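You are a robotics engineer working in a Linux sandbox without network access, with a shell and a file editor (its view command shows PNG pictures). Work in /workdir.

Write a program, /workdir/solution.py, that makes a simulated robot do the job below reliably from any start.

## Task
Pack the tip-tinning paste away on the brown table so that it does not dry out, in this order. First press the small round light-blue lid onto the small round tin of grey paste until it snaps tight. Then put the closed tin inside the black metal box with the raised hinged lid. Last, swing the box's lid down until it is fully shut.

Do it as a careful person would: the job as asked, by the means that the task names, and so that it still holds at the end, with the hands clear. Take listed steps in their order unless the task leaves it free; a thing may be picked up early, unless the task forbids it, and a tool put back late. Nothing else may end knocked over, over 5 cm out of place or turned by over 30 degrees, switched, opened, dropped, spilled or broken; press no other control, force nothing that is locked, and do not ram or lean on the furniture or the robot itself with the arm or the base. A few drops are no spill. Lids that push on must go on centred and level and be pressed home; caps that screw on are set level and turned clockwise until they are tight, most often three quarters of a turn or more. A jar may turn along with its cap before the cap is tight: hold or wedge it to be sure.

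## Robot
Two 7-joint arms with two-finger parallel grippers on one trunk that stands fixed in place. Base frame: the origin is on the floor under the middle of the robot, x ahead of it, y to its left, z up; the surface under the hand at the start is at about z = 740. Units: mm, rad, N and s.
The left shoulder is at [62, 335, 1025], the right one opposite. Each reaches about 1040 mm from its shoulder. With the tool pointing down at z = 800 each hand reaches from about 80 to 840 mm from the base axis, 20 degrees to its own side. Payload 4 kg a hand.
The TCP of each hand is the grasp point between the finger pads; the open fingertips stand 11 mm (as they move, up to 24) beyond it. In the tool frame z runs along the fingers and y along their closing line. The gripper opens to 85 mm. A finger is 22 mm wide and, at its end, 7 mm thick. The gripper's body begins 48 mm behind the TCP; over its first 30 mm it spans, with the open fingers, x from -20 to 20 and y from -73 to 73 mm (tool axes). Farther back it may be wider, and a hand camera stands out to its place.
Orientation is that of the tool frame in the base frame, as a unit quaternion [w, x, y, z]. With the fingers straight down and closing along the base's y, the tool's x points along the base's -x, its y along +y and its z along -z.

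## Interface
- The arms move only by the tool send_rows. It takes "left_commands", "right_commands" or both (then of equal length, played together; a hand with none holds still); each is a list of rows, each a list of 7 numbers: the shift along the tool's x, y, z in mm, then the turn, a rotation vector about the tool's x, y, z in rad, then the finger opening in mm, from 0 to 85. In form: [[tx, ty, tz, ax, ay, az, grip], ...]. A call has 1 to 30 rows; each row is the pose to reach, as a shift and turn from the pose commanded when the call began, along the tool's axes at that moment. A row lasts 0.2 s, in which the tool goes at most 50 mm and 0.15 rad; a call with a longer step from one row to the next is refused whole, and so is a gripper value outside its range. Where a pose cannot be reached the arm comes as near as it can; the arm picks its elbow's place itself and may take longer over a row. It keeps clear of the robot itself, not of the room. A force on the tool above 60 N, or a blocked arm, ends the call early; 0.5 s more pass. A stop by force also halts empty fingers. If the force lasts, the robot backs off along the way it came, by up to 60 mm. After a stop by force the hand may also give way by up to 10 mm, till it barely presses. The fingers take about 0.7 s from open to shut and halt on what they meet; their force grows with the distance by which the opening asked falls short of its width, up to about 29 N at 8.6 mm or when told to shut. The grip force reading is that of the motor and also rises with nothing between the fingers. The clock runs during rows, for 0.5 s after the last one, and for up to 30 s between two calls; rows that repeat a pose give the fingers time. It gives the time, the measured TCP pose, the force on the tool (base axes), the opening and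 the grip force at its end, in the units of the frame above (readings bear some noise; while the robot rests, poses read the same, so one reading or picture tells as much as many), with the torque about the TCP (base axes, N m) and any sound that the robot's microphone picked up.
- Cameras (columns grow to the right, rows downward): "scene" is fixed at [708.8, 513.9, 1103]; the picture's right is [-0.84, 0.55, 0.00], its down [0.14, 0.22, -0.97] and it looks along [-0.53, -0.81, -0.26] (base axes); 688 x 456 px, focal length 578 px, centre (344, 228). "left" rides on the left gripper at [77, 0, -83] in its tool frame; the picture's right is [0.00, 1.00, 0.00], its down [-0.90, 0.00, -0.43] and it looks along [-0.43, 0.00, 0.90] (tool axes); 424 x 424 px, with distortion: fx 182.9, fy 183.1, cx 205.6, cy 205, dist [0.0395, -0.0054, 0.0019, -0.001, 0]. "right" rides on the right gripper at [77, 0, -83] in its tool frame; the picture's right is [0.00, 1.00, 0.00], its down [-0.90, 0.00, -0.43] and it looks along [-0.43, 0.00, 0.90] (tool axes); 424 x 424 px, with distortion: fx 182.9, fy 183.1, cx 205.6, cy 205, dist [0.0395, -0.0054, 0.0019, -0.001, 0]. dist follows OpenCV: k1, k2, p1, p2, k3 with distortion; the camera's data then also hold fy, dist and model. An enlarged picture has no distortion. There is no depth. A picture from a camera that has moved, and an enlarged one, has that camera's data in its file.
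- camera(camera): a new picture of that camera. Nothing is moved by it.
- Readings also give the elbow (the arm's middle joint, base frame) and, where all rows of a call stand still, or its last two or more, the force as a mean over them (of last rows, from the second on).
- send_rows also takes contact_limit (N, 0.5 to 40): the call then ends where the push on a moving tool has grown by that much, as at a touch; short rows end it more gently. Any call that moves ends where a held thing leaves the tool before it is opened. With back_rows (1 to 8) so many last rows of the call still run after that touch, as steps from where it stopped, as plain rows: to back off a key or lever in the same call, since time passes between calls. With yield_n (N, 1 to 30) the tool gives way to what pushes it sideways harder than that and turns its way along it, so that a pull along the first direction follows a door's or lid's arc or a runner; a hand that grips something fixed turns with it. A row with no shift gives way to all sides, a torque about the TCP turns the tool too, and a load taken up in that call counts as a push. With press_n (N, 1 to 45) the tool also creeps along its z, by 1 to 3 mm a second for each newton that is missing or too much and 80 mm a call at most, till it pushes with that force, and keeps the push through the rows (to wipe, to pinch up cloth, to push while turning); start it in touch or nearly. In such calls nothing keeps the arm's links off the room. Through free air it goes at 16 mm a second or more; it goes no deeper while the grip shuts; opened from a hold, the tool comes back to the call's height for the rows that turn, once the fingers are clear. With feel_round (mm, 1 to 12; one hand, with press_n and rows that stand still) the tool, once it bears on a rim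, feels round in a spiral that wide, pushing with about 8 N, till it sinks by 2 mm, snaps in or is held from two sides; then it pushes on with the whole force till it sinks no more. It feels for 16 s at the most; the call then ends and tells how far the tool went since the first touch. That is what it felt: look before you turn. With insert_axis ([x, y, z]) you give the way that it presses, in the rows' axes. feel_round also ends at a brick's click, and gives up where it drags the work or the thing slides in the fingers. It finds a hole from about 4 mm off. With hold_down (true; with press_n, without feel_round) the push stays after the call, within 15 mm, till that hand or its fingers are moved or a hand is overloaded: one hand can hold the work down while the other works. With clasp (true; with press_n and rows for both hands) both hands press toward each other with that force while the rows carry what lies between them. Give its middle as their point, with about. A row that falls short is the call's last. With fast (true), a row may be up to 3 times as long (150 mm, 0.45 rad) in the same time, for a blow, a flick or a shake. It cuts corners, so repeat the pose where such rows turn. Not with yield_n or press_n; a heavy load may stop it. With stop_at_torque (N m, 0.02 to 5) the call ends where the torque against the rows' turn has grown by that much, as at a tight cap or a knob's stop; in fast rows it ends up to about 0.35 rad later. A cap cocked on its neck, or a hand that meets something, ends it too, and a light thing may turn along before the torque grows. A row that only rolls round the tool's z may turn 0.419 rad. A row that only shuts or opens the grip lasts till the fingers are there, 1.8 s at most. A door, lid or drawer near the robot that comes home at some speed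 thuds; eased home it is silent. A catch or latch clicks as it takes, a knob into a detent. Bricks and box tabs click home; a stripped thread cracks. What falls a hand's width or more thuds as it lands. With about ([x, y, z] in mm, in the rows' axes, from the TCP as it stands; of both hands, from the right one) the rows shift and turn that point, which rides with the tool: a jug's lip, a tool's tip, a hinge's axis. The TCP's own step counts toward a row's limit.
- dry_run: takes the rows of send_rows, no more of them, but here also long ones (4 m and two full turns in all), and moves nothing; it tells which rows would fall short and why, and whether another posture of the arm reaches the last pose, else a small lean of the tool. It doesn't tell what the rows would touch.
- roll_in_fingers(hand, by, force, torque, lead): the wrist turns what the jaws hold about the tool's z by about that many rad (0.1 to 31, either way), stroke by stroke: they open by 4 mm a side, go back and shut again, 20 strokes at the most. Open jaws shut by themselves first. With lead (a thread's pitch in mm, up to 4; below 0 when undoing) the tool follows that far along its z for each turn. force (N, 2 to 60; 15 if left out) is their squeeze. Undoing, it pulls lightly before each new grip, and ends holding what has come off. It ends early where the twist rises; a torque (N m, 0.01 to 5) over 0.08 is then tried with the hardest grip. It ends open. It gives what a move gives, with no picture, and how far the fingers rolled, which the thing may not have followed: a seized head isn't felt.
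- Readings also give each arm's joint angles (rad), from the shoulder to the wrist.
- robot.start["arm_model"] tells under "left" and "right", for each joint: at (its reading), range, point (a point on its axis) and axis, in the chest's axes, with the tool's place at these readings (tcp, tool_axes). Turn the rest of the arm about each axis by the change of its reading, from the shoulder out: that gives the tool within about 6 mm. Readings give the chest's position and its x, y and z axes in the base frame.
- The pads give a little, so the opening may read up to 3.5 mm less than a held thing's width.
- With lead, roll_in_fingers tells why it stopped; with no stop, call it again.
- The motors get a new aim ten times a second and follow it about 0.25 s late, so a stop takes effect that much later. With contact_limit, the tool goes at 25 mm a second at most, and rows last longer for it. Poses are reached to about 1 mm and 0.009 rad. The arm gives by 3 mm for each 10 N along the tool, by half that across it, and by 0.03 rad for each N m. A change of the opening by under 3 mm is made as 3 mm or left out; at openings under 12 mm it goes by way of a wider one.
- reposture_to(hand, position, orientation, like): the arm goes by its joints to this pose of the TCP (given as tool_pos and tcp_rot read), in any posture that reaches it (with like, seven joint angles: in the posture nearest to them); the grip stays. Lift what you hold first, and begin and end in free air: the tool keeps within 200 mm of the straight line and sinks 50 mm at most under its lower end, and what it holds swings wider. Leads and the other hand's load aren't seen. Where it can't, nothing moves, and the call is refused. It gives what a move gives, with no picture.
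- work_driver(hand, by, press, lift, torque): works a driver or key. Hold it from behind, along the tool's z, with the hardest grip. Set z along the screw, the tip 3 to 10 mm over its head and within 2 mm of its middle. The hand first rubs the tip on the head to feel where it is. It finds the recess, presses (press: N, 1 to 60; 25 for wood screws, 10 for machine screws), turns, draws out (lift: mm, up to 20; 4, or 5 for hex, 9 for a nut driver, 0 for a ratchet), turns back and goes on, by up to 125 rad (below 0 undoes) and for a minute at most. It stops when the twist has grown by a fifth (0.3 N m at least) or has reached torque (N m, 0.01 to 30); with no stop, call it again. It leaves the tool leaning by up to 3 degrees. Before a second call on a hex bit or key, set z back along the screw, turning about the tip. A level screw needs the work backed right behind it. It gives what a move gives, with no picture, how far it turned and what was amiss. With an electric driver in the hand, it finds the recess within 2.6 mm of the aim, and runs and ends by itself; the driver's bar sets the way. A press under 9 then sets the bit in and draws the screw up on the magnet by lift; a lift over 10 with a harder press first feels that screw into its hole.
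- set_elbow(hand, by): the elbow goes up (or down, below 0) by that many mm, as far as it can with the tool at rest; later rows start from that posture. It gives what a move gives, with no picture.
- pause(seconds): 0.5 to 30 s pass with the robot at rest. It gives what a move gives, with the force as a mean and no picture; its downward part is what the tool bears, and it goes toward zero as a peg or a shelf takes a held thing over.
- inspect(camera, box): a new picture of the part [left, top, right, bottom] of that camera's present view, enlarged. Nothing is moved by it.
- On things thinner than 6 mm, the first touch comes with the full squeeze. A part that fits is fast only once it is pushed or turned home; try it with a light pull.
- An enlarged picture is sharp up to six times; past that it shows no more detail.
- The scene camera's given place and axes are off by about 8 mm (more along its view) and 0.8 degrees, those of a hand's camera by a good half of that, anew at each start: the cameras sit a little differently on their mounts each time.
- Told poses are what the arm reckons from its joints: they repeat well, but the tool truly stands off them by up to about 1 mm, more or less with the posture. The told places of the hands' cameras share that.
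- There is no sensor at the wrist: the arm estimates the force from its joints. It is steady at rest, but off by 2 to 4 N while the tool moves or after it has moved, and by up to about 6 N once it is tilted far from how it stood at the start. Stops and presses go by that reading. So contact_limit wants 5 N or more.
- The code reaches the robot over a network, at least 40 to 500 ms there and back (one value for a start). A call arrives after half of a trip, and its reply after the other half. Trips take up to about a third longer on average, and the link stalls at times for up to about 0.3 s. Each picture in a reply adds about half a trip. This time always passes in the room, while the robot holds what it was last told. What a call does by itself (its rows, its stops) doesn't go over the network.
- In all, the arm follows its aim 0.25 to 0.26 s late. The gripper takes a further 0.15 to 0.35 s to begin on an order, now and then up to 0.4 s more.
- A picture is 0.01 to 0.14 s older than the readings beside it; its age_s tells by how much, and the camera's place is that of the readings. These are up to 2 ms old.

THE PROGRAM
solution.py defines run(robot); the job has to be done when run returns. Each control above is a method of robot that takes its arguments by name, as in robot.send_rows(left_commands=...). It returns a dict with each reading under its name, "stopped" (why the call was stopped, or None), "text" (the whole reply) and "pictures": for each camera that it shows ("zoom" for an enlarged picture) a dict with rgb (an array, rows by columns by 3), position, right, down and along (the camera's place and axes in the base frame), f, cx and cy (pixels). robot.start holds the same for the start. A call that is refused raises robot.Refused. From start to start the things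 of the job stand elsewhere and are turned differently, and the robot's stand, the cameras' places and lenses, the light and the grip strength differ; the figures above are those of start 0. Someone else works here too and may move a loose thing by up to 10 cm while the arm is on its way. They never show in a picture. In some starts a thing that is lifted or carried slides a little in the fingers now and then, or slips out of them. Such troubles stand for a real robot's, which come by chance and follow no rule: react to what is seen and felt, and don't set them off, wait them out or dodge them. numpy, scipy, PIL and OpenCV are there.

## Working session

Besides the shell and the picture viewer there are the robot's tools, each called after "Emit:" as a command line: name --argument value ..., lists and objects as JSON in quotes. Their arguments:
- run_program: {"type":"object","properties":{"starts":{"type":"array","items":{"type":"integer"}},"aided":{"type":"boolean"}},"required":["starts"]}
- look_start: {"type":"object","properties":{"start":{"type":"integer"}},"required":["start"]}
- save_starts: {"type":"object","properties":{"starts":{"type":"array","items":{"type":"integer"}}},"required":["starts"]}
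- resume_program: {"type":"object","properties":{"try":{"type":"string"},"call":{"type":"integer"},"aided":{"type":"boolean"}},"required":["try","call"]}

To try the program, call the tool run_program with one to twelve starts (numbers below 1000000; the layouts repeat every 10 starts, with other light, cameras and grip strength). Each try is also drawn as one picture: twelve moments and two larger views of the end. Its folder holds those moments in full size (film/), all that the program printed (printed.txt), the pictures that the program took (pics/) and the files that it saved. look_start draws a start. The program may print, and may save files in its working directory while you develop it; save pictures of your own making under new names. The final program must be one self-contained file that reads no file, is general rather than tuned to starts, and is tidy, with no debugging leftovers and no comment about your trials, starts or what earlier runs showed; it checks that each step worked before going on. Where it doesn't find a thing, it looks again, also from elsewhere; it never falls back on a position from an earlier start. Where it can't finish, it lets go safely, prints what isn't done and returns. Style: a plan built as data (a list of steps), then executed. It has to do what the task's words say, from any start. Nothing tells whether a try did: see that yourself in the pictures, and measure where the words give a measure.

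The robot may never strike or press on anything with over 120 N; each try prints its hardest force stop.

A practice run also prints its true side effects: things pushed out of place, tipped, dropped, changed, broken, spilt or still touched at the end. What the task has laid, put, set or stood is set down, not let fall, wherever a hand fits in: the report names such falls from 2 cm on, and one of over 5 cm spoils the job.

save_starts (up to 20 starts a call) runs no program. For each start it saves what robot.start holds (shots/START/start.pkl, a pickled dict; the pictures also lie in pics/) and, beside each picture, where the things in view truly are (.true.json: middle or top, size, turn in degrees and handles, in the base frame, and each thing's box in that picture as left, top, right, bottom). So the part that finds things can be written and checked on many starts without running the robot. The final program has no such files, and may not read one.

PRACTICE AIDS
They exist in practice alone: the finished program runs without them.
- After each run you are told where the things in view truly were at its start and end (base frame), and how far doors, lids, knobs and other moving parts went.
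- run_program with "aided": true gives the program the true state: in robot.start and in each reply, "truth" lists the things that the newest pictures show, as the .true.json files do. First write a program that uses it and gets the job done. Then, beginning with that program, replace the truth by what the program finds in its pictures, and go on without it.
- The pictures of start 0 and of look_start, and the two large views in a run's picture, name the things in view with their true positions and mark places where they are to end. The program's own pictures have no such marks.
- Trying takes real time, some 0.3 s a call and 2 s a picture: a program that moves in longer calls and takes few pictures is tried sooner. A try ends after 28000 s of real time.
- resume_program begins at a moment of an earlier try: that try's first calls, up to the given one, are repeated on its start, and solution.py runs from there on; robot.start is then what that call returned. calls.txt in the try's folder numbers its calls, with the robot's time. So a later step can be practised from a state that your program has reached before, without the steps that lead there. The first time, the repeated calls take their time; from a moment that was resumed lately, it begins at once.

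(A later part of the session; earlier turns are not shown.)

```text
         l t=91.4 p=[567.1, -2.1, 892.3] yaw=5 F=[2.2, 0.4, 1.8] w=0.0 g=13.0 q7=-0.682 el=[326.9, 168.8, 1308.2] heard=None stop= 
swing    l t=96.1 p=[653.3, 75.8, 827.1] yaw=5 F=[1.3, 0.5, 1.1] w=0.0 g=13.4 q7=-0.506 el=[390.1, 201.0, 1252.0] heard=None stop= 
swing    l t=97.1 p=[655.0, 75.8, 820.1] yaw=5 F=[0.6, -0.2, 1.3] w=0.0 g=13.1 q7=-0.504 el=[392.9, 200.0, 1247.0] heard=None stop= 
touch    l t=99.7 p=[658.9, 78.5, 811.8] yaw=5 F=[-0.4, -0.4, 2.8] w=0.0 g=13.8 q7=-0.499 el=[393.8, 200.8, 1245.9] heard=None stop=stopped in row 9 (left hand): the force on the tool changed by as much as was asked; the commanded pose now lies on the row's line, as far along as th ['stopped in row 9 (left hand)']
press6   l t=101.6 p=[658.9, 78.5, 811.0] yaw=5 F=[0.3, 0.3, 6.0] w=0.0 g=13.9 q7=-0.503 el=[393.8, 200.8, 1245.9] heard=None stop= 
press9   l t=103.6 p=[659.1, 78.5, 809.0] yaw=5 F=[0.8, -0.2, 7.3] w=0.0 g=14.1 q7=-0.499 el=[394.0, 201.0, 1245.0] heard=click stop= 
         l t=105.1 p=[658.6, 78.1, 944.5] yaw=5 F=[0.9, 1.6, 0.7] w=0.0 g=13.4 q7=-0.492 el=[373.9, 207.9, 1276.0] heard=None stop= 
   MOVED stencil tin lid [593.0, 21.0, 831.0] [639.0, 62.0, 783.0] None

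start 9: the program ran to its end; ended at 85 s after 82 calls; force stops 0; side effects: none; picture: runs/006_start9/film.png
truly, at the start (base frame, mm): tip tinner tin middle [302.0, -200.0, 745.0], turned 169.0 degrees; stencil tin middle [420.0, -299.0, 761.0], turned -120.0 degrees; stencil tin lid middle [472.0, -329.0, 831.0], turned to 100.0 degrees (shut 0.0, open 110.0); phone mainboard middle [585.0, -416.0, 746.0], turned -89.0 degrees; cleaner lid middle [709.0, -690.0, 856.0], turned to -0.0 degrees (shut 0.0, open 105.0); board tray middle [615.0, -415.0, 747.0], turned -88.0 degrees; phone mainboard middle [650.0, -414.0, 746.0], turned -86.0 degrees; ultrasonic cleaner middle [710.0, -690.0, 796.0], turned -90.0 degrees; cleaner start button middle [643.0, -751.0, 780.0], slid to -0.0 (shut 0.0, open 2.0); tip tinner lid middle [430.0, 50.0, 743.0], turned -90.0 degrees
truly, at the end (base frame, mm): stencil tin middle [420.0, -299.0, 761.0], turned -120.0 degrees; stencil tin lid middle [419.0, -299.0, 783.0], turned to -0.0 degrees (shut 0.0, open 110.0); tip tinner lid middle [413.0, -295.0, 754.0], turned -91.0 degrees; phone mainboard middle [585.0, -416.0, 746.0], turned -89.0 degrees; board tray middle [615.0, -415.0, 747.0], turned -88.0 degrees; microfibre cloth middle [653.0, -202.0, 743.0], its own corners [[555.0, -109.0, 743.0], [559.0, -295.0, 743.0], [745.0, -292.0, 743.0], [741.0, -106.0, 743.0]], 100% lying open; phone mainboard middle [650.0, -414.0, 746.0], turned -86.0 degrees
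truly, parts that move: stencil tin lid turns from 0 (shut) to 110 (open) degrees: 100 at the start, -0 to 100 on the way, -0 at the end; cleaner lid turns from 0 (shut) to 105 (open) degrees: -0 at the start, -0 to -0 on the way, -0 at the end; cleaner start button slides from 0 (shut) to 2 (open) mm: -0 at the start, -0 to -0 on the way, -0 at the end
aw=115 F=[-0.6, 0.2, -1.4] w=34.7 g=29.1 q7=1.703 el=[260.9, -350.1, 1393.8] heard=None stop= 
   MOVED tip tinner tin [305.0, -199.0, 745.0] [412.0, -296.0, 794.0] 0
   MOVED tip tinner lid [305.0, -199.0, 750.0] [412.0, -296.0, 799.0] 0
{'name': 'tip tinner lid', 'centre': [412.0, -296.0, 799.0], 'size': [36.0, 35.0, 6.0], 'yaw': -91.0, 'tilt': 0, 'foot_top_z': [796.0, 803.0]} {'name': 'tip tinner tin', 'centre': [412.0, -296.0, 794.0], 'size': [31.0, 31.0, 10.0], 'yaw': 163.0, 'tilt': 0, 'foot_top_z': [790.0, 799.0]}
         r t=67.2 p=[411.2, -293.7, 780.5] yaw=115 F=[-0.5, -1.0, -0.9] w=34.7 g=29.0 q7=1.667 el=[290.8, -344.0, 1376.1] heard=None stop= 
set      r t=69.6 p=[411.6, -293.7, 768.1] yaw=115 F=[-0.4, -1.1, -0.1] w=34.7 g=28.3 q7=1.653 el=[302.2, -341.2, 1369.1] heard=None stop=stopped in row 10 (right hand): the force on the tool changed by as much as was asked; the commanded pose now lies on the row's line, as far along as  ['stopped in row 10 (right hand)']
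open     r t=70.8 p=[411.6, -293.7, 768.0] yaw=115 F=[-0.5, -1.0, -0.7] w=44.9 g=0.1 q7=1.653 el=[302.2, -341.2, 1369.1] heard=None stop= 
         r t=72.9 p=[411.9, -294.5, 949.9] yaw=115 F=[0.7, -0.5, -1.9] w=44.9 g=0.1 q7=1.799 el=[157.1, -353.1, 1434.0] heard=None stop= 
   MOVED tip tinner tin [412.0, -296.0, 794.0] [413.0, -295.0, 749.0] 0
   MOVED tip tinner lid [412.0, -296.0, 799.0] [413.0, -295.0, 754.0] 0
         r t=74.7 p=[502.2, -346.0, 949.4] yaw=115 F=[-0.7, -0.9, -1.4] w=0.0 g=20.7 q7=1.923 el=[226.9, -377.0, 1408.0] heard=None stop= 
         r t=76.0 p=[502.0, -346.8, 891.2] yaw=115 F=[-0.6, -0.1, -1.2] w=0.0 g=21.0 q7=1.899 el=[256.8, -382.0, 1393.0] heard=None stop= 
swing    r t=80.5 p=[402.4, -288.1, 827.9] yaw=115 F=[0.0, -0.6, -0.4] w=0.0 g=21.3 q7=1.7 el=[243.0, -346.2, 1402.9] heard=None stop= 
swing    r t=81.3 p=[399.5, -288.0, 820.6] yaw=115 F=[0.6, -1.8, -1.0] w=0.0 g=21.0 q7=1.684 el=[249.0, -344.1, 1400.8] heard=None stop= 
touch    r t=83.5 p=[397.7, -286.1, 810.9] yaw=115 F=[0.5, -1.4, -1.3] w=0.0 g=21.0 q7=1.667 el=[256.7, -341.2, 1397.2] heard=click stop=stopped in row 8 (right hand): the force on the tool changed by as much as was asked; the commanded pose now lies on the row's line, as far along as t ['stopped in row 8 (right hand)']
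         r t=84.8 p=[397.9, -286.4, 950.7] yaw=115 F=[-0.3, -1.4, -1.4] w=0.0 g=20.8 q7=1.799 el=[145.8, -347.9, 1435.9] heard=None stop= 
   MOVED stencil tin lid [472.0, -329.0, 831.0] [419.0, -299.0, 783.0] None

start 10: the program ran to its end; ended at 21 s after 27 calls; force stops 0; side effects: none; picture: runs/006_start10/film.png
truly, at the start (base frame, mm): tip tinner tin middle [404.0, 49.0, 745.0], turned -148.0 degrees; stencil tin middle [481.0, -155.0, 761.0], turned -68.0 degrees; stencil tin lid middle [537.0, -132.0, 831.0], turned to 100.0 degrees (shut 0.0, open 110.0); tip tinner lid middle [480.0, 50.0, 743.0], turned -90.0 degrees; phone mainboard middle [635.0, -416.0, 746.0], turned -89.0 degrees; cotton swab middle [688.0, 179.0, 742.0], turned -138.0 degrees; cotton swab middle [726.0, 118.0, 742.0], turned -96.0 degrees; board tray middle [665.0, -415.0, 747.0], turned -88.0 degrees; cotton swab middle [762.0, 150.0, 742.0], turned -66.0 degrees; phone mainboard middle [700.0, -414.0, 746.0], turned -86.0 degrees; cross precision screwdriver middle [771.0, -10.0, 746.0], turned -6.0 degrees; flat precision screwdriver middle [756.0, -56.0, 746.0], turned 14.0 degrees; toothbrush middle [830.0, 150.0, 748.0], turned -82.0 degrees; cleaner lid middle [759.0, -690.0, 856.0], turned to -0.0 degrees (shut 0.0, open 105.0); mobile phone middle [760.0, 320.0, 746.0], turned -78.0 degrees; higher capacity phone battery middle [638.0, 420.0, 742.0], turned -121.0 degrees
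truly, at the end (base frame, mm): tip tinner tin middle [404.0, 49.0, 745.0], turned -148.0 degrees; stencil tin middle [481.0, -155.0, 761.0], turned -68.0 degrees; stencil tin lid middle [537.0, -132.0, 831.0], turned to 100.0 degrees (shut 0.0, open 110.0); tip tinner lid middle [480.0, 46.0, 743.0], turned -91.0 degrees; cotton swab middle [688.0, 179.0, 742.0], turned -138.0 degrees; cross precision screwdriver middle [771.0, -10.0, 746.0], turned -6.0 degrees; flat precision screwdriver middle [756.0, -56.0, 746.0], turned 14.0 degrees; microfibre cloth middle [703.0, -202.0, 743.0], its own corners [[605.0, -109.0, 743.0], [609.0, -295.0, 743.0], [795.0, -292.0, 743.0], [791.0, -107.0, 743.0]], 100% lying open; mobile phone middle [760.0, 320.0, 746.0], turned -78.0 degrees
truly, parts that move: stencil tin lid turns from 0 (shut) to 110 (open) degrees: 100 at the start, 100 to 100 on the way, 100 at the end; cleaner lid turns from 0 (shut) to 105 (open) degrees: -0 at the start, -0 to -0 on the way, -0 at the end
park     r t=3.2 p=[309.8, -380.4, 1099.8] yaw=-110 F=[0.7, 0.7, 0.0] w=85.2 g=0.0 q7=-1.881 el=[-5.0, -373.1, 1438.0] heard=None stop= 
yaw -155.0 clear 56.33335722178077
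over     l t=4.8 p=[479.6, 50.3, 929.0] yaw=-155 F=[-0.9, 0.5, 0.8] w=50.4 g=0.0 q7=1.897 el=[288.0, 259.0, 1371.0] heard=None stop= 
cal      l t=8.0 p=[480.5, 49.2, 930.9] yaw=-63 F=[-1.2, -0.4, -0.4] w=50.4 g=0.0 q7=0.49 el=[253.1, 217.9, 1381.0] heard=None stop= 
cal      l t=10.0 p=[480.4, 51.2, 929.8] yaw=-110 F=[-0.7, -0.3, 0.4] w=50.4 g=0.1 q7=1.213 el=[269.1, 237.9, 1378.0] heard=None stop= 
yaw -155.0 clear 56.33335722178077
down     l t=13.0 p=[480.1, 48.9, 804.7] yaw=-155 F=[-1.4, -0.8, 0.4] w=50.4 g=0.0 q7=1.813 el=[337.1, 233.0, 1326.1] heard=None stop= 
         l t=14.2 p=[479.0, 50.8, 774.8] yaw=-155 F=[-0.7, 0.0, 1.5] w=50.4 g=0.0 q7=1.799 el=[350.0, 224.9, 1311.1] heard=None stop= 
touch    l t=17.1 p=[479.8, 49.5, 760.3] yaw=-155 F=[-0.9, 0.4, 2.0] w=50.4 g=0.4 q7=1.799 el=[354.1, 218.0, 1304.2] heard=None stop=stopped in row 12 (left hand): the force on the tool changed by as much as was asked; the commanded pose now lies on the row's line, as far along as t ['stopped in row 12 (left hand)']
         l t=17.9 p=[480.5, 50.8, 764.0] yaw=-155 F=[-0.8, 0.0, -0.8] w=50.4 g=0.2 q7=1.803 el=[353.0, 220.1, 1306.0] heard=None stop= 
grip     l t=19.1 p=[480.7, 50.8, 765.0] yaw=-155 F=[-0.9, -0.6, 3.1] w=33.9 g=30.7 q7=1.812 el=[354.1, 223.0, 1306.1] heard=None stop= 
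lift     l t=20.4 p=[480.4, 50.7, 786.9] yaw=-155 F=[-1.4, -0.8, 0.1] w=33.3 g=0.0 q7=1.817 el=[345.1, 227.0, 1317.1] heard=None stop= 
route [[438.4, 65.1, 788.0, -2.7]] 0.000791119999999923
carry    l t=21.1 p=[473.5, 52.7, 785.8] yaw=-155 F=[-0.5, -0.2, 0.3] w=20.4 g=0.1 q7=1.812 el=[341.0, 227.9, 1320.9] heard=None stop=stopped in row 1 (left hand): the held thing left the tool; the commanded pose is now the measured one ['stopped in row 1 (left hand)']
LOST {'name': 'tip tinner lid', 'centre': [480.0, 46.0, 743.0], 'size': [36.0, 35.0, 6.0], 'yaw': -91.0, 'tilt': 0, 'foot_top_z': [740.0, 746.0]}
{'name': 'tip tinner lid', 'centre': [480.0, 46.0, 743.0], 'size': [36.0, 35.0, 6.0], 'yaw': -91.0, 'tilt': 0, 'foot_top_z': [740.0, 746.0]}

start 11: the program ran to its end; ended at 89 s after 83 calls; force stops 0; side effects: none; picture: runs/006_start11/film.png
truly, at the start (base frame, mm): tip tinner tin middle [413.0, -179.0, 745.0], turned 61.0 degrees; stencil tin middle [460.0, -21.0, 761.0], turned -132.0 degrees; stencil tin lid middle [505.0, -61.0, 831.0], turned to 100.0 degrees (shut 0.0, open 110.0); microfibre cloth middle [703.0, -152.0, 743.0], its own corners [[605.0, -59.0, 743.0], [609.0, -245.0, 743.0], [795.0, -242.0, 743.0], [791.0, -56.0, 743.0]], 100% lying open; tip tinner lid middle [480.0, 100.0, 743.0], turned -90.0 degrees; phone mainboard middle [635.0, -366.0, 746.0], turned -89.0 degrees; board tray middle [665.0, -365.0, 747.0], turned -88.0 degrees; phone mainboard middle [700.0, -364.0, 746.0], turned -86.0 degrees; flat precision screwdriver middle [756.0, -6.0, 746.0], turned 14.0 degrees; cotton swab middle [688.0, 230.0, 742.0], turned -138.0 degrees; cross precision screwdriver middle [771.0, 40.0, 746.0], turned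 -6.0 degrees; cotton swab middle [726.0, 168.0, 742.0], turned -96.0 degrees
truly, at the end (base frame, mm): stencil tin middle [460.0, -21.0, 761.0], turned -132.0 degrees; stencil tin lid middle [460.0, -20.0, 783.0], turned to -0.0 degrees (shut 0.0, open 110.0); tip tinner lid middle [453.0, -14.0, 754.0], turned -94.0 degrees; flat precision screwdriver middle [756.0, -6.0, 746.0], turned 14.0 degrees; microfibre cloth middle [703.0, -152.0, 743.0], its own corners [[605.0, -59.0, 743.0], [609.0, -245.0, 743.0], [795.0, -242.0, 743.0], [791.0, -56.0, 743.0]], 100% lying open; cross precision screwdriver middle [771.0, 40.0, 746.0], turned -6.0 degrees; cotton swab middle [726.0, 168.0, 742.0], turned -96.0 degrees; cotton swab middle [688.0, 230.0, 742.0], turned -138.0 degrees; cotton swab middle [761.0, 200.0, 742.0], turned -66.0 degrees
truly, parts that move: stencil tin lid turns from 0 (shut) to 110 (open) degrees: 100 at the start, -0 to 100 on the way, -0 at the end
 r t=69.5 p=[451.5, -13.9, 813.9] yaw=100 F=[-0.7, 2.8, -1.3] w=35.6 g=27.3 q7=0.768 el=[325.9, -213.9, 1330.1] heard=None stop= 
   MOVED tip tinner tin [414.0, -179.0, 745.0] [452.0, -14.0, 795.0] 0
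   MOVED tip tinner lid [414.0, -179.0, 750.0] [452.0, -14.0, 800.0] 0
{'name': 'tip tinner lid', 'centre': [452.0, -14.0, 800.0], 'size': [36.0, 35.0, 6.0], 'yaw': -94.0, 'tilt': 0, 'foot_top_z': [797.0, 803.0]} {'name': 'tip tinner tin', 'centre': [452.0, -14.0, 795.0], 'size': [31.0, 31.0, 10.0], 'yaw': 50.0, 'tilt': 0, 'foot_top_z': [790.0, 800.0]}
         r t=71.2 p=[451.9, -15.0, 780.2] yaw=100 F=[-1.3, 0.8, 0.2] w=35.6 g=27.4 q7=0.749 el=[339.0, -202.9, 1314.1] heard=None stop= 
set      r t=73.4 p=[452.8, -14.3, 767.8] yaw=100 F=[-0.5, 0.3, 0.9] w=35.6 g=28.0 q7=0.735 el=[342.8, -199.0, 1306.8] heard=None stop=stopped in row 8 (right hand): the force on the tool changed by as much as was asked; the commanded pose now lies on the row's line, as far along as t ['stopped in row 8 (right hand)']
open     r t=74.6 p=[452.8, -14.3, 767.8] yaw=100 F=[-0.5, 0.2, 0.7] w=45.5 g=0.1 q7=0.735 el=[342.8, -199.0, 1306.8] heard=None stop= 
         r t=76.7 p=[452.1, -15.4, 950.0] yaw=100 F=[0.0, 2.0, -1.0] w=45.5 g=0.0 q7=0.845 el=[276.0, -249.2, 1377.1] heard=None stop= 
   MOVED tip tinner tin [452.0, -14.0, 795.0] [453.0, -14.0, 749.0] 0
   MOVED tip tinner lid [452.0, -14.0, 800.0] [453.0, -14.0, 754.0] 0
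         r t=78.1 p=[531.6, -83.7, 949.8] yaw=100 F=[-1.7, 2.9, -0.4] w=0.0 g=22.7 q7=1.052 el=[309.1, -280.0, 1360.0] heard=None stop= 
         r t=79.4 p=[531.6, -84.3, 891.0] yaw=100 F=[-1.0, -0.1, -0.4] w=0.0 g=22.5 q7=1.019 el=[326.0, -272.1, 1346.0] heard=None stop= 
swing    r t=84.0 p=[444.3, -6.7, 828.5] yaw=100 F=[-0.8, 1.4, 1.1] w=0.0 g=23.0 q7=0.752 el=[316.0, -213.0, 1338.0] heard=None stop= 
swing    r t=84.7 p=[443.2, -6.3, 820.9] yaw=100 F=[1.3, 1.8, -0.2] w=0.0 g=23.1 q7=0.75 el=[318.8, -210.7, 1334.8] heard=None stop= 
touch    r t=87.3 p=[439.9, -2.9, 808.8] yaw=100 F=[-0.5, -1.1, 0.7] w=0.0 g=17.9 q7=0.735 el=[322.0, -203.8, 1329.0] heard=click stop=stopped in row 10 (right hand): the force on the tool changed by as much as was asked; the commanded pose now lies on the row's line, as far along as  ['stopped in row 10 (right hand)']
         r t=88.8 p=[439.4, -3.0, 950.5] yaw=100 F=[-1.8, 0.5, -0.8] w=0.0 g=22.6 q7=0.815 el=[270.8, -242.1, 1377.9] heard=None stop= 
   MOVED stencil tin lid [505.0, -61.0, 831.0] [460.0, -20.0, 783.0] None

start 12: the program ran to its end; ended at 98 s after 84 calls; force stops 0; side effects: none; picture: runs/006_start12/film.png
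truly, at the start (base frame, mm): tip tinner tin middle [341.0, 73.0, 745.0], turned -79.0 degrees; stencil tin middle [373.0, -258.0, 761.0], turned 138.0 degrees; stencil tin lid middle [332.0, -303.0, 831.0], turned to 100.0 degrees (shut 0.0, open 110.0); tip tinner lid middle [480.0, 100.0, 743.0], turned -90.0 degrees; flat precision screwdriver middle [756.0, -6.0, 746.0], turned 14.0 degrees; phone mainboard middle [635.0, -366.0, 746.0], turned -89.0 degrees; microfibre cloth middle [703.0, -152.0, 743.0], its own corners [[605.0, -59.0, 743.0], [609.0, -245.0, 743.0], [795.0, -242.0, 743.0], [791.0, -57.0, 743.0]], 100% lying open; cross precision screwdriver middle [771.0, 40.0, 746.0], turned -6.0 degrees; board tray middle [665.0, -365.0, 747.0], turned -88.0 degrees; phone mainboard middle [700.0, -364.0, 746.0], turned -86.0 degrees; cotton swab middle [726.0, 168.0, 742.0], turned -96.0 degrees; cleaner lid middle [759.0, -640.0, 856.0], turned to -0.0 degrees (shut 0.0, open 105.0)
truly, at the end (base frame, mm): stencil tin middle [373.0, -258.0, 761.0], turned 138.0 degrees; stencil tin lid middle [373.0, -257.0, 783.0], turned to -0.0 degrees (shut 0.0, open 110.0); tip tinner lid middle [380.0, -251.0, 754.0], turned -91.0 degrees; phone mainboard middle [635.0, -366.0, 746.0], turned -89.0 degrees; board tray middle [665.0, -365.0, 747.0], turned -88.0 degrees; microfibre cloth middle [703.0, -152.0, 743.0], its own corners [[605.0, -59.0, 743.0], [609.0, -245.0, 743.0], [795.0, -242.0, 743.0], [791.0, -57.0, 743.0]], 100% lying open
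truly, parts that move: stencil tin lid turns from 0 (shut) to 110 (open) degrees: 100 at the start, -0 to 100 on the way, -0 at the end; cleaner lid turns from 0 (shut) to 105 (open) degrees: -0 at the start, -0 to -0 on the way, -0 at the end
name': 'tip tinner tin', 'centre': [381.0, -251.0, 795.0], 'size': [31.0, 31.0, 10.0], 'yaw': -79.0, 'tilt': 1, 'foot_top_z': [790.0, 799.0]}
         r t=73.5 p=[379.8, -250.7, 780.0] yaw=10 F=[0.0, -1.0, -0.4] w=35.2 g=26.9 q7=0.251 el=[267.0, -249.8, 1382.2] heard=None stop= 
set      r t=75.8 p=[380.2, -250.5, 768.2] yaw=10 F=[-0.2, -1.3, 1.1] w=35.2 g=26.4 q7=0.265 el=[279.1, -250.1, 1375.0] heard=None stop=stopped in row 8 (right hand): the force on the tool changed by as much as was asked; the commanded pose now lies on the row's line, as far along as t ['stopped in row 8 (right hand)']
open     r t=77.1 p=[380.2, -250.5, 768.2] yaw=10 F=[-0.3, -1.0, 0.8] w=44.8 g=0.1 q7=0.265 el=[279.1, -250.1, 1375.0] heard=None stop= 
         r t=79.3 p=[378.8, -249.4, 950.9] yaw=10 F=[1.0, 0.0, -0.1] w=44.8 g=0.1 q7=0.016 el=[123.0, -297.2, 1439.8] heard=None stop= 
   MOVED tip tinner tin [381.0, -251.0, 795.0] [380.0, -251.0, 749.0] 0
   MOVED tip tinner lid [381.0, -251.0, 800.0] [380.0, -251.0, 754.0] 0
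         r t=81.8 p=[309.8, -327.6, 950.7] yaw=10 F=[-0.1, -0.9, -1.0] w=0.0 g=19.2 q7=0.154 el=[58.9, -337.0, 1446.0] heard=None stop= 
         r t=83.2 p=[308.8, -328.9, 890.9] yaw=10 F=[0.8, -1.5, 0.7] w=0.0 g=19.8 q7=0.267 el=[107.9, -316.0, 1443.1] heard=None stop= 
swing    r t=87.8 p=[386.7, -241.1, 827.5] yaw=10 F=[0.3, 0.0, 0.6] w=0.0 g=19.5 q7=0.192 el=[220.2, -245.9, 1405.2] heard=None stop= 
swing    r t=88.6 p=[388.4, -240.7, 821.1] yaw=10 F=[0.7, 0.5, 1.9] w=0.0 g=19.4 q7=0.192 el=[227.9, -243.0, 1399.9] heard=None stop= 
touch    r t=90.8 p=[391.1, -239.4, 812.2] yaw=10 F=[1.6, 0.5, 3.6] w=0.0 g=16.6 q7=0.204 el=[237.1, -241.0, 1396.0] heard=None stop=stopped in row 8 (right hand): the force on the tool changed by as much as was asked; the commanded pose now lies on the row's line, as far along as t ['stopped in row 8 (right hand)']
press6   r t=92.7 p=[391.1, -239.4, 811.7] yaw=10 F=[0.6, 0.2, 6.1] w=0.0 g=16.9 q7=0.206 el=[237.1, -241.0, 1396.0] heard=None stop= 
press9   r t=94.5 p=[391.2, -239.3, 811.0] yaw=10 F=[0.0, 0.1, 9.1] w=0.0 g=17.1 q7=0.206 el=[238.1, -241.0, 1396.0] heard=None stop= 
press12  r t=96.3 p=[391.4, -239.2, 808.7] yaw=10 F=[0.7, -0.2, 11.3] w=0.0 g=16.5 q7=0.209 el=[240.0, -240.1, 1394.9] heard=click stop= 
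         r t=97.8 p=[391.7, -239.4, 946.3] yaw=10 F=[-0.2, 0.2, -0.9] w=0.0 g=19.1 q7=0.035 el=[138.1, -285.1, 1436.0] heard=None stop= 
   MOVED stencil tin lid [332.0, -303.0, 831.0] [373.0, -257.0, 783.0] None

start 13: the program ran to its end; ended at 123 s after 82 calls; force stops 0; side effects: none; picture: runs/006_start13/film.png
truly, at the start (base frame, mm): tip tinner tin middle [413.0, 98.0, 745.0], turned -115.0 degrees; stencil tin middle [513.0, 25.0, 761.0], turned -172.0 degrees; stencil tin lid middle [521.0, -35.0, 831.0], turned to 100.0 degrees (shut 0.0, open 110.0); phone mainboard middle [635.0, -316.0, 746.0], turned -89.0 degrees; board tray middle [665.0, -315.0, 747.0], turned -88.0 degrees; microfibre cloth middle [703.0, -102.0, 743.0], its own corners [[605.0, -9.0, 743.0], [609.0, -195.0, 743.0], [795.0, -192.0, 743.0], [791.0, -7.0, 743.0]], 100% lying open; phone mainboard middle [700.0, -314.0, 746.0], turned -86.0 degrees; tip tinner lid middle [480.0, 150.0, 743.0], turned -90.0 degrees
truly, at the end (base frame, mm): stencil tin middle [513.0, 25.0, 761.0], turned -172.0 degrees; stencil tin lid middle [513.0, 26.0, 783.0], turned to -0.0 degrees (shut 0.0, open 110.0); tip tinner lid middle [513.0, 35.0, 754.0], turned 69.0 degrees; flat precision screwdriver middle [756.0, 44.0, 746.0], turned 14.0 degrees; cross precision screwdriver middle [771.0, 90.0, 746.0], turned -6.0 degrees; microfibre cloth middle [703.0, -102.0, 743.0], its own corners [[605.0, -9.0, 743.0], [609.0, -195.0, 743.0], [795.0, -192.0, 743.0], [791.0, -7.0, 743.0]], 100% lying open; phone mainboard middle [635.0, -316.0, 746.0], turned -89.0 degrees
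truly, parts that move: stencil tin lid turns from 0 (shut) to 110 (open) degrees: 100 at the start, -0 to 100 on the way, -0 at the end
0]] 0.0007480200000000714
carry    l t=94.8 p=[511.1, 34.6, 814.7] yaw=60 F=[1.0, -0.4, 0.6] w=35.5 g=37.7 q7=-1.117 el=[245.9, 63.9, 1292.0] heard=None stop= 
   MOVED tip tinner tin [415.0, 98.0, 745.0] [512.0, 34.0, 796.0] 1
   MOVED tip tinner lid [415.0, 98.0, 750.0] [512.0, 34.0, 801.0] 1
{'name': 'tip tinner lid', 'centre': [512.0, 34.0, 801.0], 'size': [36.0, 35.0, 6.0], 'yaw': 69.0, 'tilt': 1, 'foot_top_z': [798.0, 804.0]} {'name': 'tip tinner tin', 'centre': [512.0, 34.0, 796.0], 'size': [31.0, 31.0, 10.0], 'yaw': -32.0, 'tilt': 1, 'foot_top_z': [791.0, 801.0]}
         l t=98.3 p=[511.8, 35.3, 779.8] yaw=60 F=[0.1, 0.0, 0.1] w=35.5 g=37.7 q7=-1.105 el=[257.9, 55.0, 1274.0] heard=None stop= 
set      l t=101.2 p=[511.7, 34.3, 767.7] yaw=60 F=[-0.3, -0.3, 1.7] w=35.5 g=37.8 q7=-1.087 el=[260.9, 49.0, 1266.0] heard=None stop=stopped in row 9 (left hand): the force on the tool changed by as much as was asked; the commanded pose now lies on the row's line, as far along as th ['stopped in row 9 (left hand)']
open     l t=102.7 p=[511.7, 34.2, 767.7] yaw=60 F=[-0.3, -0.5, 1.0] w=45.2 g=0.0 q7=-1.087 el=[260.9, 49.0, 1266.0] heard=None stop= 
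         l t=105.3 p=[512.2, 35.9, 950.6] yaw=60 F=[0.0, -0.7, 0.0] w=45.2 g=0.3 q7=-1.232 el=[214.9, 97.1, 1339.1] heard=None stop= 
   MOVED tip tinner tin [512.0, 34.0, 796.0] [512.0, 34.0, 749.0] 0
   MOVED tip tinner lid [512.0, 34.0, 801.0] [512.0, 34.0, 754.0] 0
         l t=108.7 p=[525.3, -69.7, 949.1] yaw=60 F=[-0.1, -0.8, 0.4] w=0.0 g=29.7 q7=-1.443 el=[238.9, 55.0, 1288.9] heard=None stop= 
         l t=110.8 p=[526.2, -69.0, 891.5] yaw=60 F=[0.3, -0.2, 0.8] w=0.0 g=29.4 q7=-1.391 el=[239.1, 41.1, 1273.0] heard=None stop= 
swing    l t=115.8 p=[510.7, 46.4, 827.3] yaw=60 F=[0.2, -1.1, 1.4] w=0.0 g=29.1 q7=-1.112 el=[242.1, 67.1, 1299.1] heard=None stop= 
swing    l t=117.0 p=[509.3, 46.6, 821.5] yaw=60 F=[0.0, 0.1, 1.3] w=0.0 g=28.9 q7=-1.107 el=[242.9, 66.0, 1297.2] heard=None stop= 
touch    l t=120.1 p=[508.9, 51.3, 808.2] yaw=60 F=[-0.3, -0.3, 1.5] w=0.0 g=28.1 q7=-1.077 el=[250.1, 68.1, 1293.8] heard=click stop=stopped in row 11 (left hand): the force on the tool changed by as much as was asked; the commanded pose now lies on the row's line, as far along as t ['stopped in row 11 (left hand)']
         l t=122.0 p=[508.5, 52.4, 950.5] yaw=60 F=[0.2, -1.3, -0.8] w=0.0 g=29.5 q7=-1.215 el=[210.1, 107.0, 1348.1] heard=None stop= 
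   MOVED stencil tin lid [521.0, -35.0, 831.0] [513.0, 26.0, 783.0] None

start 14: the program ran to its end; ended at 135 s after 86 calls; force stops 0; side effects: none; picture: runs/006_start14/film.png
truly, at the start (base frame, mm): tip tinner tin middle [527.0, 0.0, 745.0], turned -115.0 degrees; stencil tin middle [512.0, -300.0, 761.0], turned -138.0 degrees; stencil tin lid middle [553.0, -345.0, 831.0], turned to 100.0 degrees (shut 0.0, open 110.0); higher capacity phone battery middle [688.0, 520.0, 742.0], turned -121.0 degrees; phone mainboard middle [685.0, -316.0, 746.0], turned -89.0 degrees; cleaner lid middle [809.0, -590.0, 856.0], turned to -0.0 degrees (shut 0.0, open 105.0); board tray middle [715.0, -315.0, 747.0], turned -88.0 degrees; lower capacity phone battery middle [800.0, 540.0, 742.0], turned -86.0 degrees; flask carton middle [859.0, 714.0, 1023.0], turned -9.0 degrees; mobile phone middle [810.0, 420.0, 746.0], turned -78.0 degrees; phone mainboard middle [750.0, -314.0, 746.0], turned -86.0 degrees; cotton swab middle [738.0, 279.0, 742.0], turned -138.0 degrees; ultrasonic cleaner middle [810.0, -590.0, 796.0], turned -90.0 degrees
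truly, at the end (base frame, mm): stencil tin middle [512.0, -300.0, 761.0], turned -138.0 degrees; stencil tin lid middle [512.0, -300.0, 783.0], turned to -0.0 degrees (shut 0.0, open 110.0); tip tinner lid middle [505.0, -293.0, 754.0], turned -105.0 degrees; phone mainboard middle [685.0, -316.0, 746.0], turned -89.0 degrees; board tray middle [715.0, -315.0, 747.0], turned -88.0 degrees; phone mainboard middle [750.0, -314.0, 746.0], turned -86.0 degrees; microfibre cloth middle [753.0, -102.0, 743.0], its own corners [[655.0, -9.0, 743.0], [659.0, -195.0, 743.0], [845.0, -192.0, 743.0], [841.0, -7.0, 743.0]], 100% lying open
truly, parts that move: stencil tin lid turns from 0 (shut) to 110 (open) degrees: 100 at the start, -0 to 100 on the way, -0 at the end; cleaner lid turns from 0 (shut) to 105 (open) degrees: -0 at the start, -0 to -0 on the way, -0 at the end
r lid', 'centre': [505.0, -292.0, 800.0], 'size': [36.0, 35.0, 6.0], 'yaw': -105.0, 'tilt': 0, 'foot_top_z': [796.0, 803.0]} {'name': 'tip tinner tin', 'centre': [505.0, -292.0, 794.0], 'size': [31.0, 31.0, 10.0], 'yaw': -110.0, 'tilt': 0, 'foot_top_z': [790.0, 799.0]}
         r t=106.9 p=[505.1, -293.0, 780.0] yaw=95 F=[-0.1, 1.1, 0.9] w=35.1 g=43.9 q7=1.845 el=[325.0, -265.9, 1346.2] heard=None stop= 
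set      r t=109.6 p=[505.5, -293.2, 769.0] yaw=95 F=[0.6, 2.6, 0.3] w=35.1 g=43.5 q7=1.848 el=[332.1, -267.0, 1339.9] heard=None stop=stopped in row 9 (right hand): the force on the tool changed by as much as was asked; the commanded pose now lies on the row's line, as far along as t ['stopped in row 9 (right hand)']
open     r t=111.0 p=[505.5, -293.0, 768.9] yaw=95 F=[0.7, 2.7, -0.1] w=45.2 g=0.0 q7=1.848 el=[332.1, -267.0, 1339.9] heard=None stop= 
         r t=113.7 p=[505.2, -291.2, 950.8] yaw=95 F=[-0.1, 0.8, -0.3] w=45.2 g=0.2 q7=1.716 el=[228.0, -279.1, 1407.0] heard=None stop= 
   MOVED tip tinner tin [505.0, -292.0, 794.0] [505.0, -293.0, 749.0] 0
   MOVED tip tinner lid [505.0, -292.0, 800.0] [505.0, -293.0, 754.0] 0
         r t=116.5 p=[576.3, -369.9, 948.2] yaw=95 F=[1.3, 1.2, -1.7] w=0.0 g=35.0 q7=1.909 el=[293.9, -304.0, 1374.0] heard=None stop= 
         r t=119.4 p=[576.9, -369.8, 893.0] yaw=95 F=[1.4, 0.9, -0.9] w=0.0 g=35.4 q7=1.929 el=[312.0, -305.9, 1361.0] heard=None stop= 
swing    r t=124.2 p=[498.3, -284.2, 827.3] yaw=95 F=[1.8, 0.2, 0.8] w=0.0 g=35.7 q7=1.815 el=[289.0, -260.1, 1370.9] heard=None stop= 
swing    r t=125.4 p=[496.7, -283.7, 821.1] yaw=95 F=[1.6, 1.0, 0.2] w=0.0 g=35.3 q7=1.803 el=[291.8, -255.9, 1367.9] heard=None stop= 
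touch    r t=127.9 p=[495.1, -281.4, 812.5] yaw=95 F=[1.3, 1.1, 2.4] w=0.0 g=33.7 q7=1.805 el=[297.9, -256.9, 1364.1] heard=None stop=stopped in row 8 (right hand): the force on the tool changed by as much as was asked; the commanded pose now lies on the row's line, as far along as t ['stopped in row 8 (right hand)']
press6   r t=130.0 p=[495.0, -281.5, 811.7] yaw=95 F=[0.4, 1.0, 5.7] w=0.0 g=33.5 q7=1.806 el=[297.9, -257.9, 1364.1] heard=None stop= 
press9   r t=132.1 p=[495.1, -281.1, 809.0] yaw=95 F=[-1.4, 0.7, 9.3] w=0.0 g=34.4 q7=1.805 el=[300.0, -257.1, 1363.0] heard=click stop= 
         r t=133.9 p=[493.9, -282.1, 946.5] yaw=95 F=[-0.7, 0.6, -1.7] w=0.0 g=35.0 q7=1.712 el=[219.0, -273.9, 1410.9] heard=None stop= 
   MOVED stencil tin lid [553.0, -345.0, 831.0] [512.0, -300.0, 783.0] None
```

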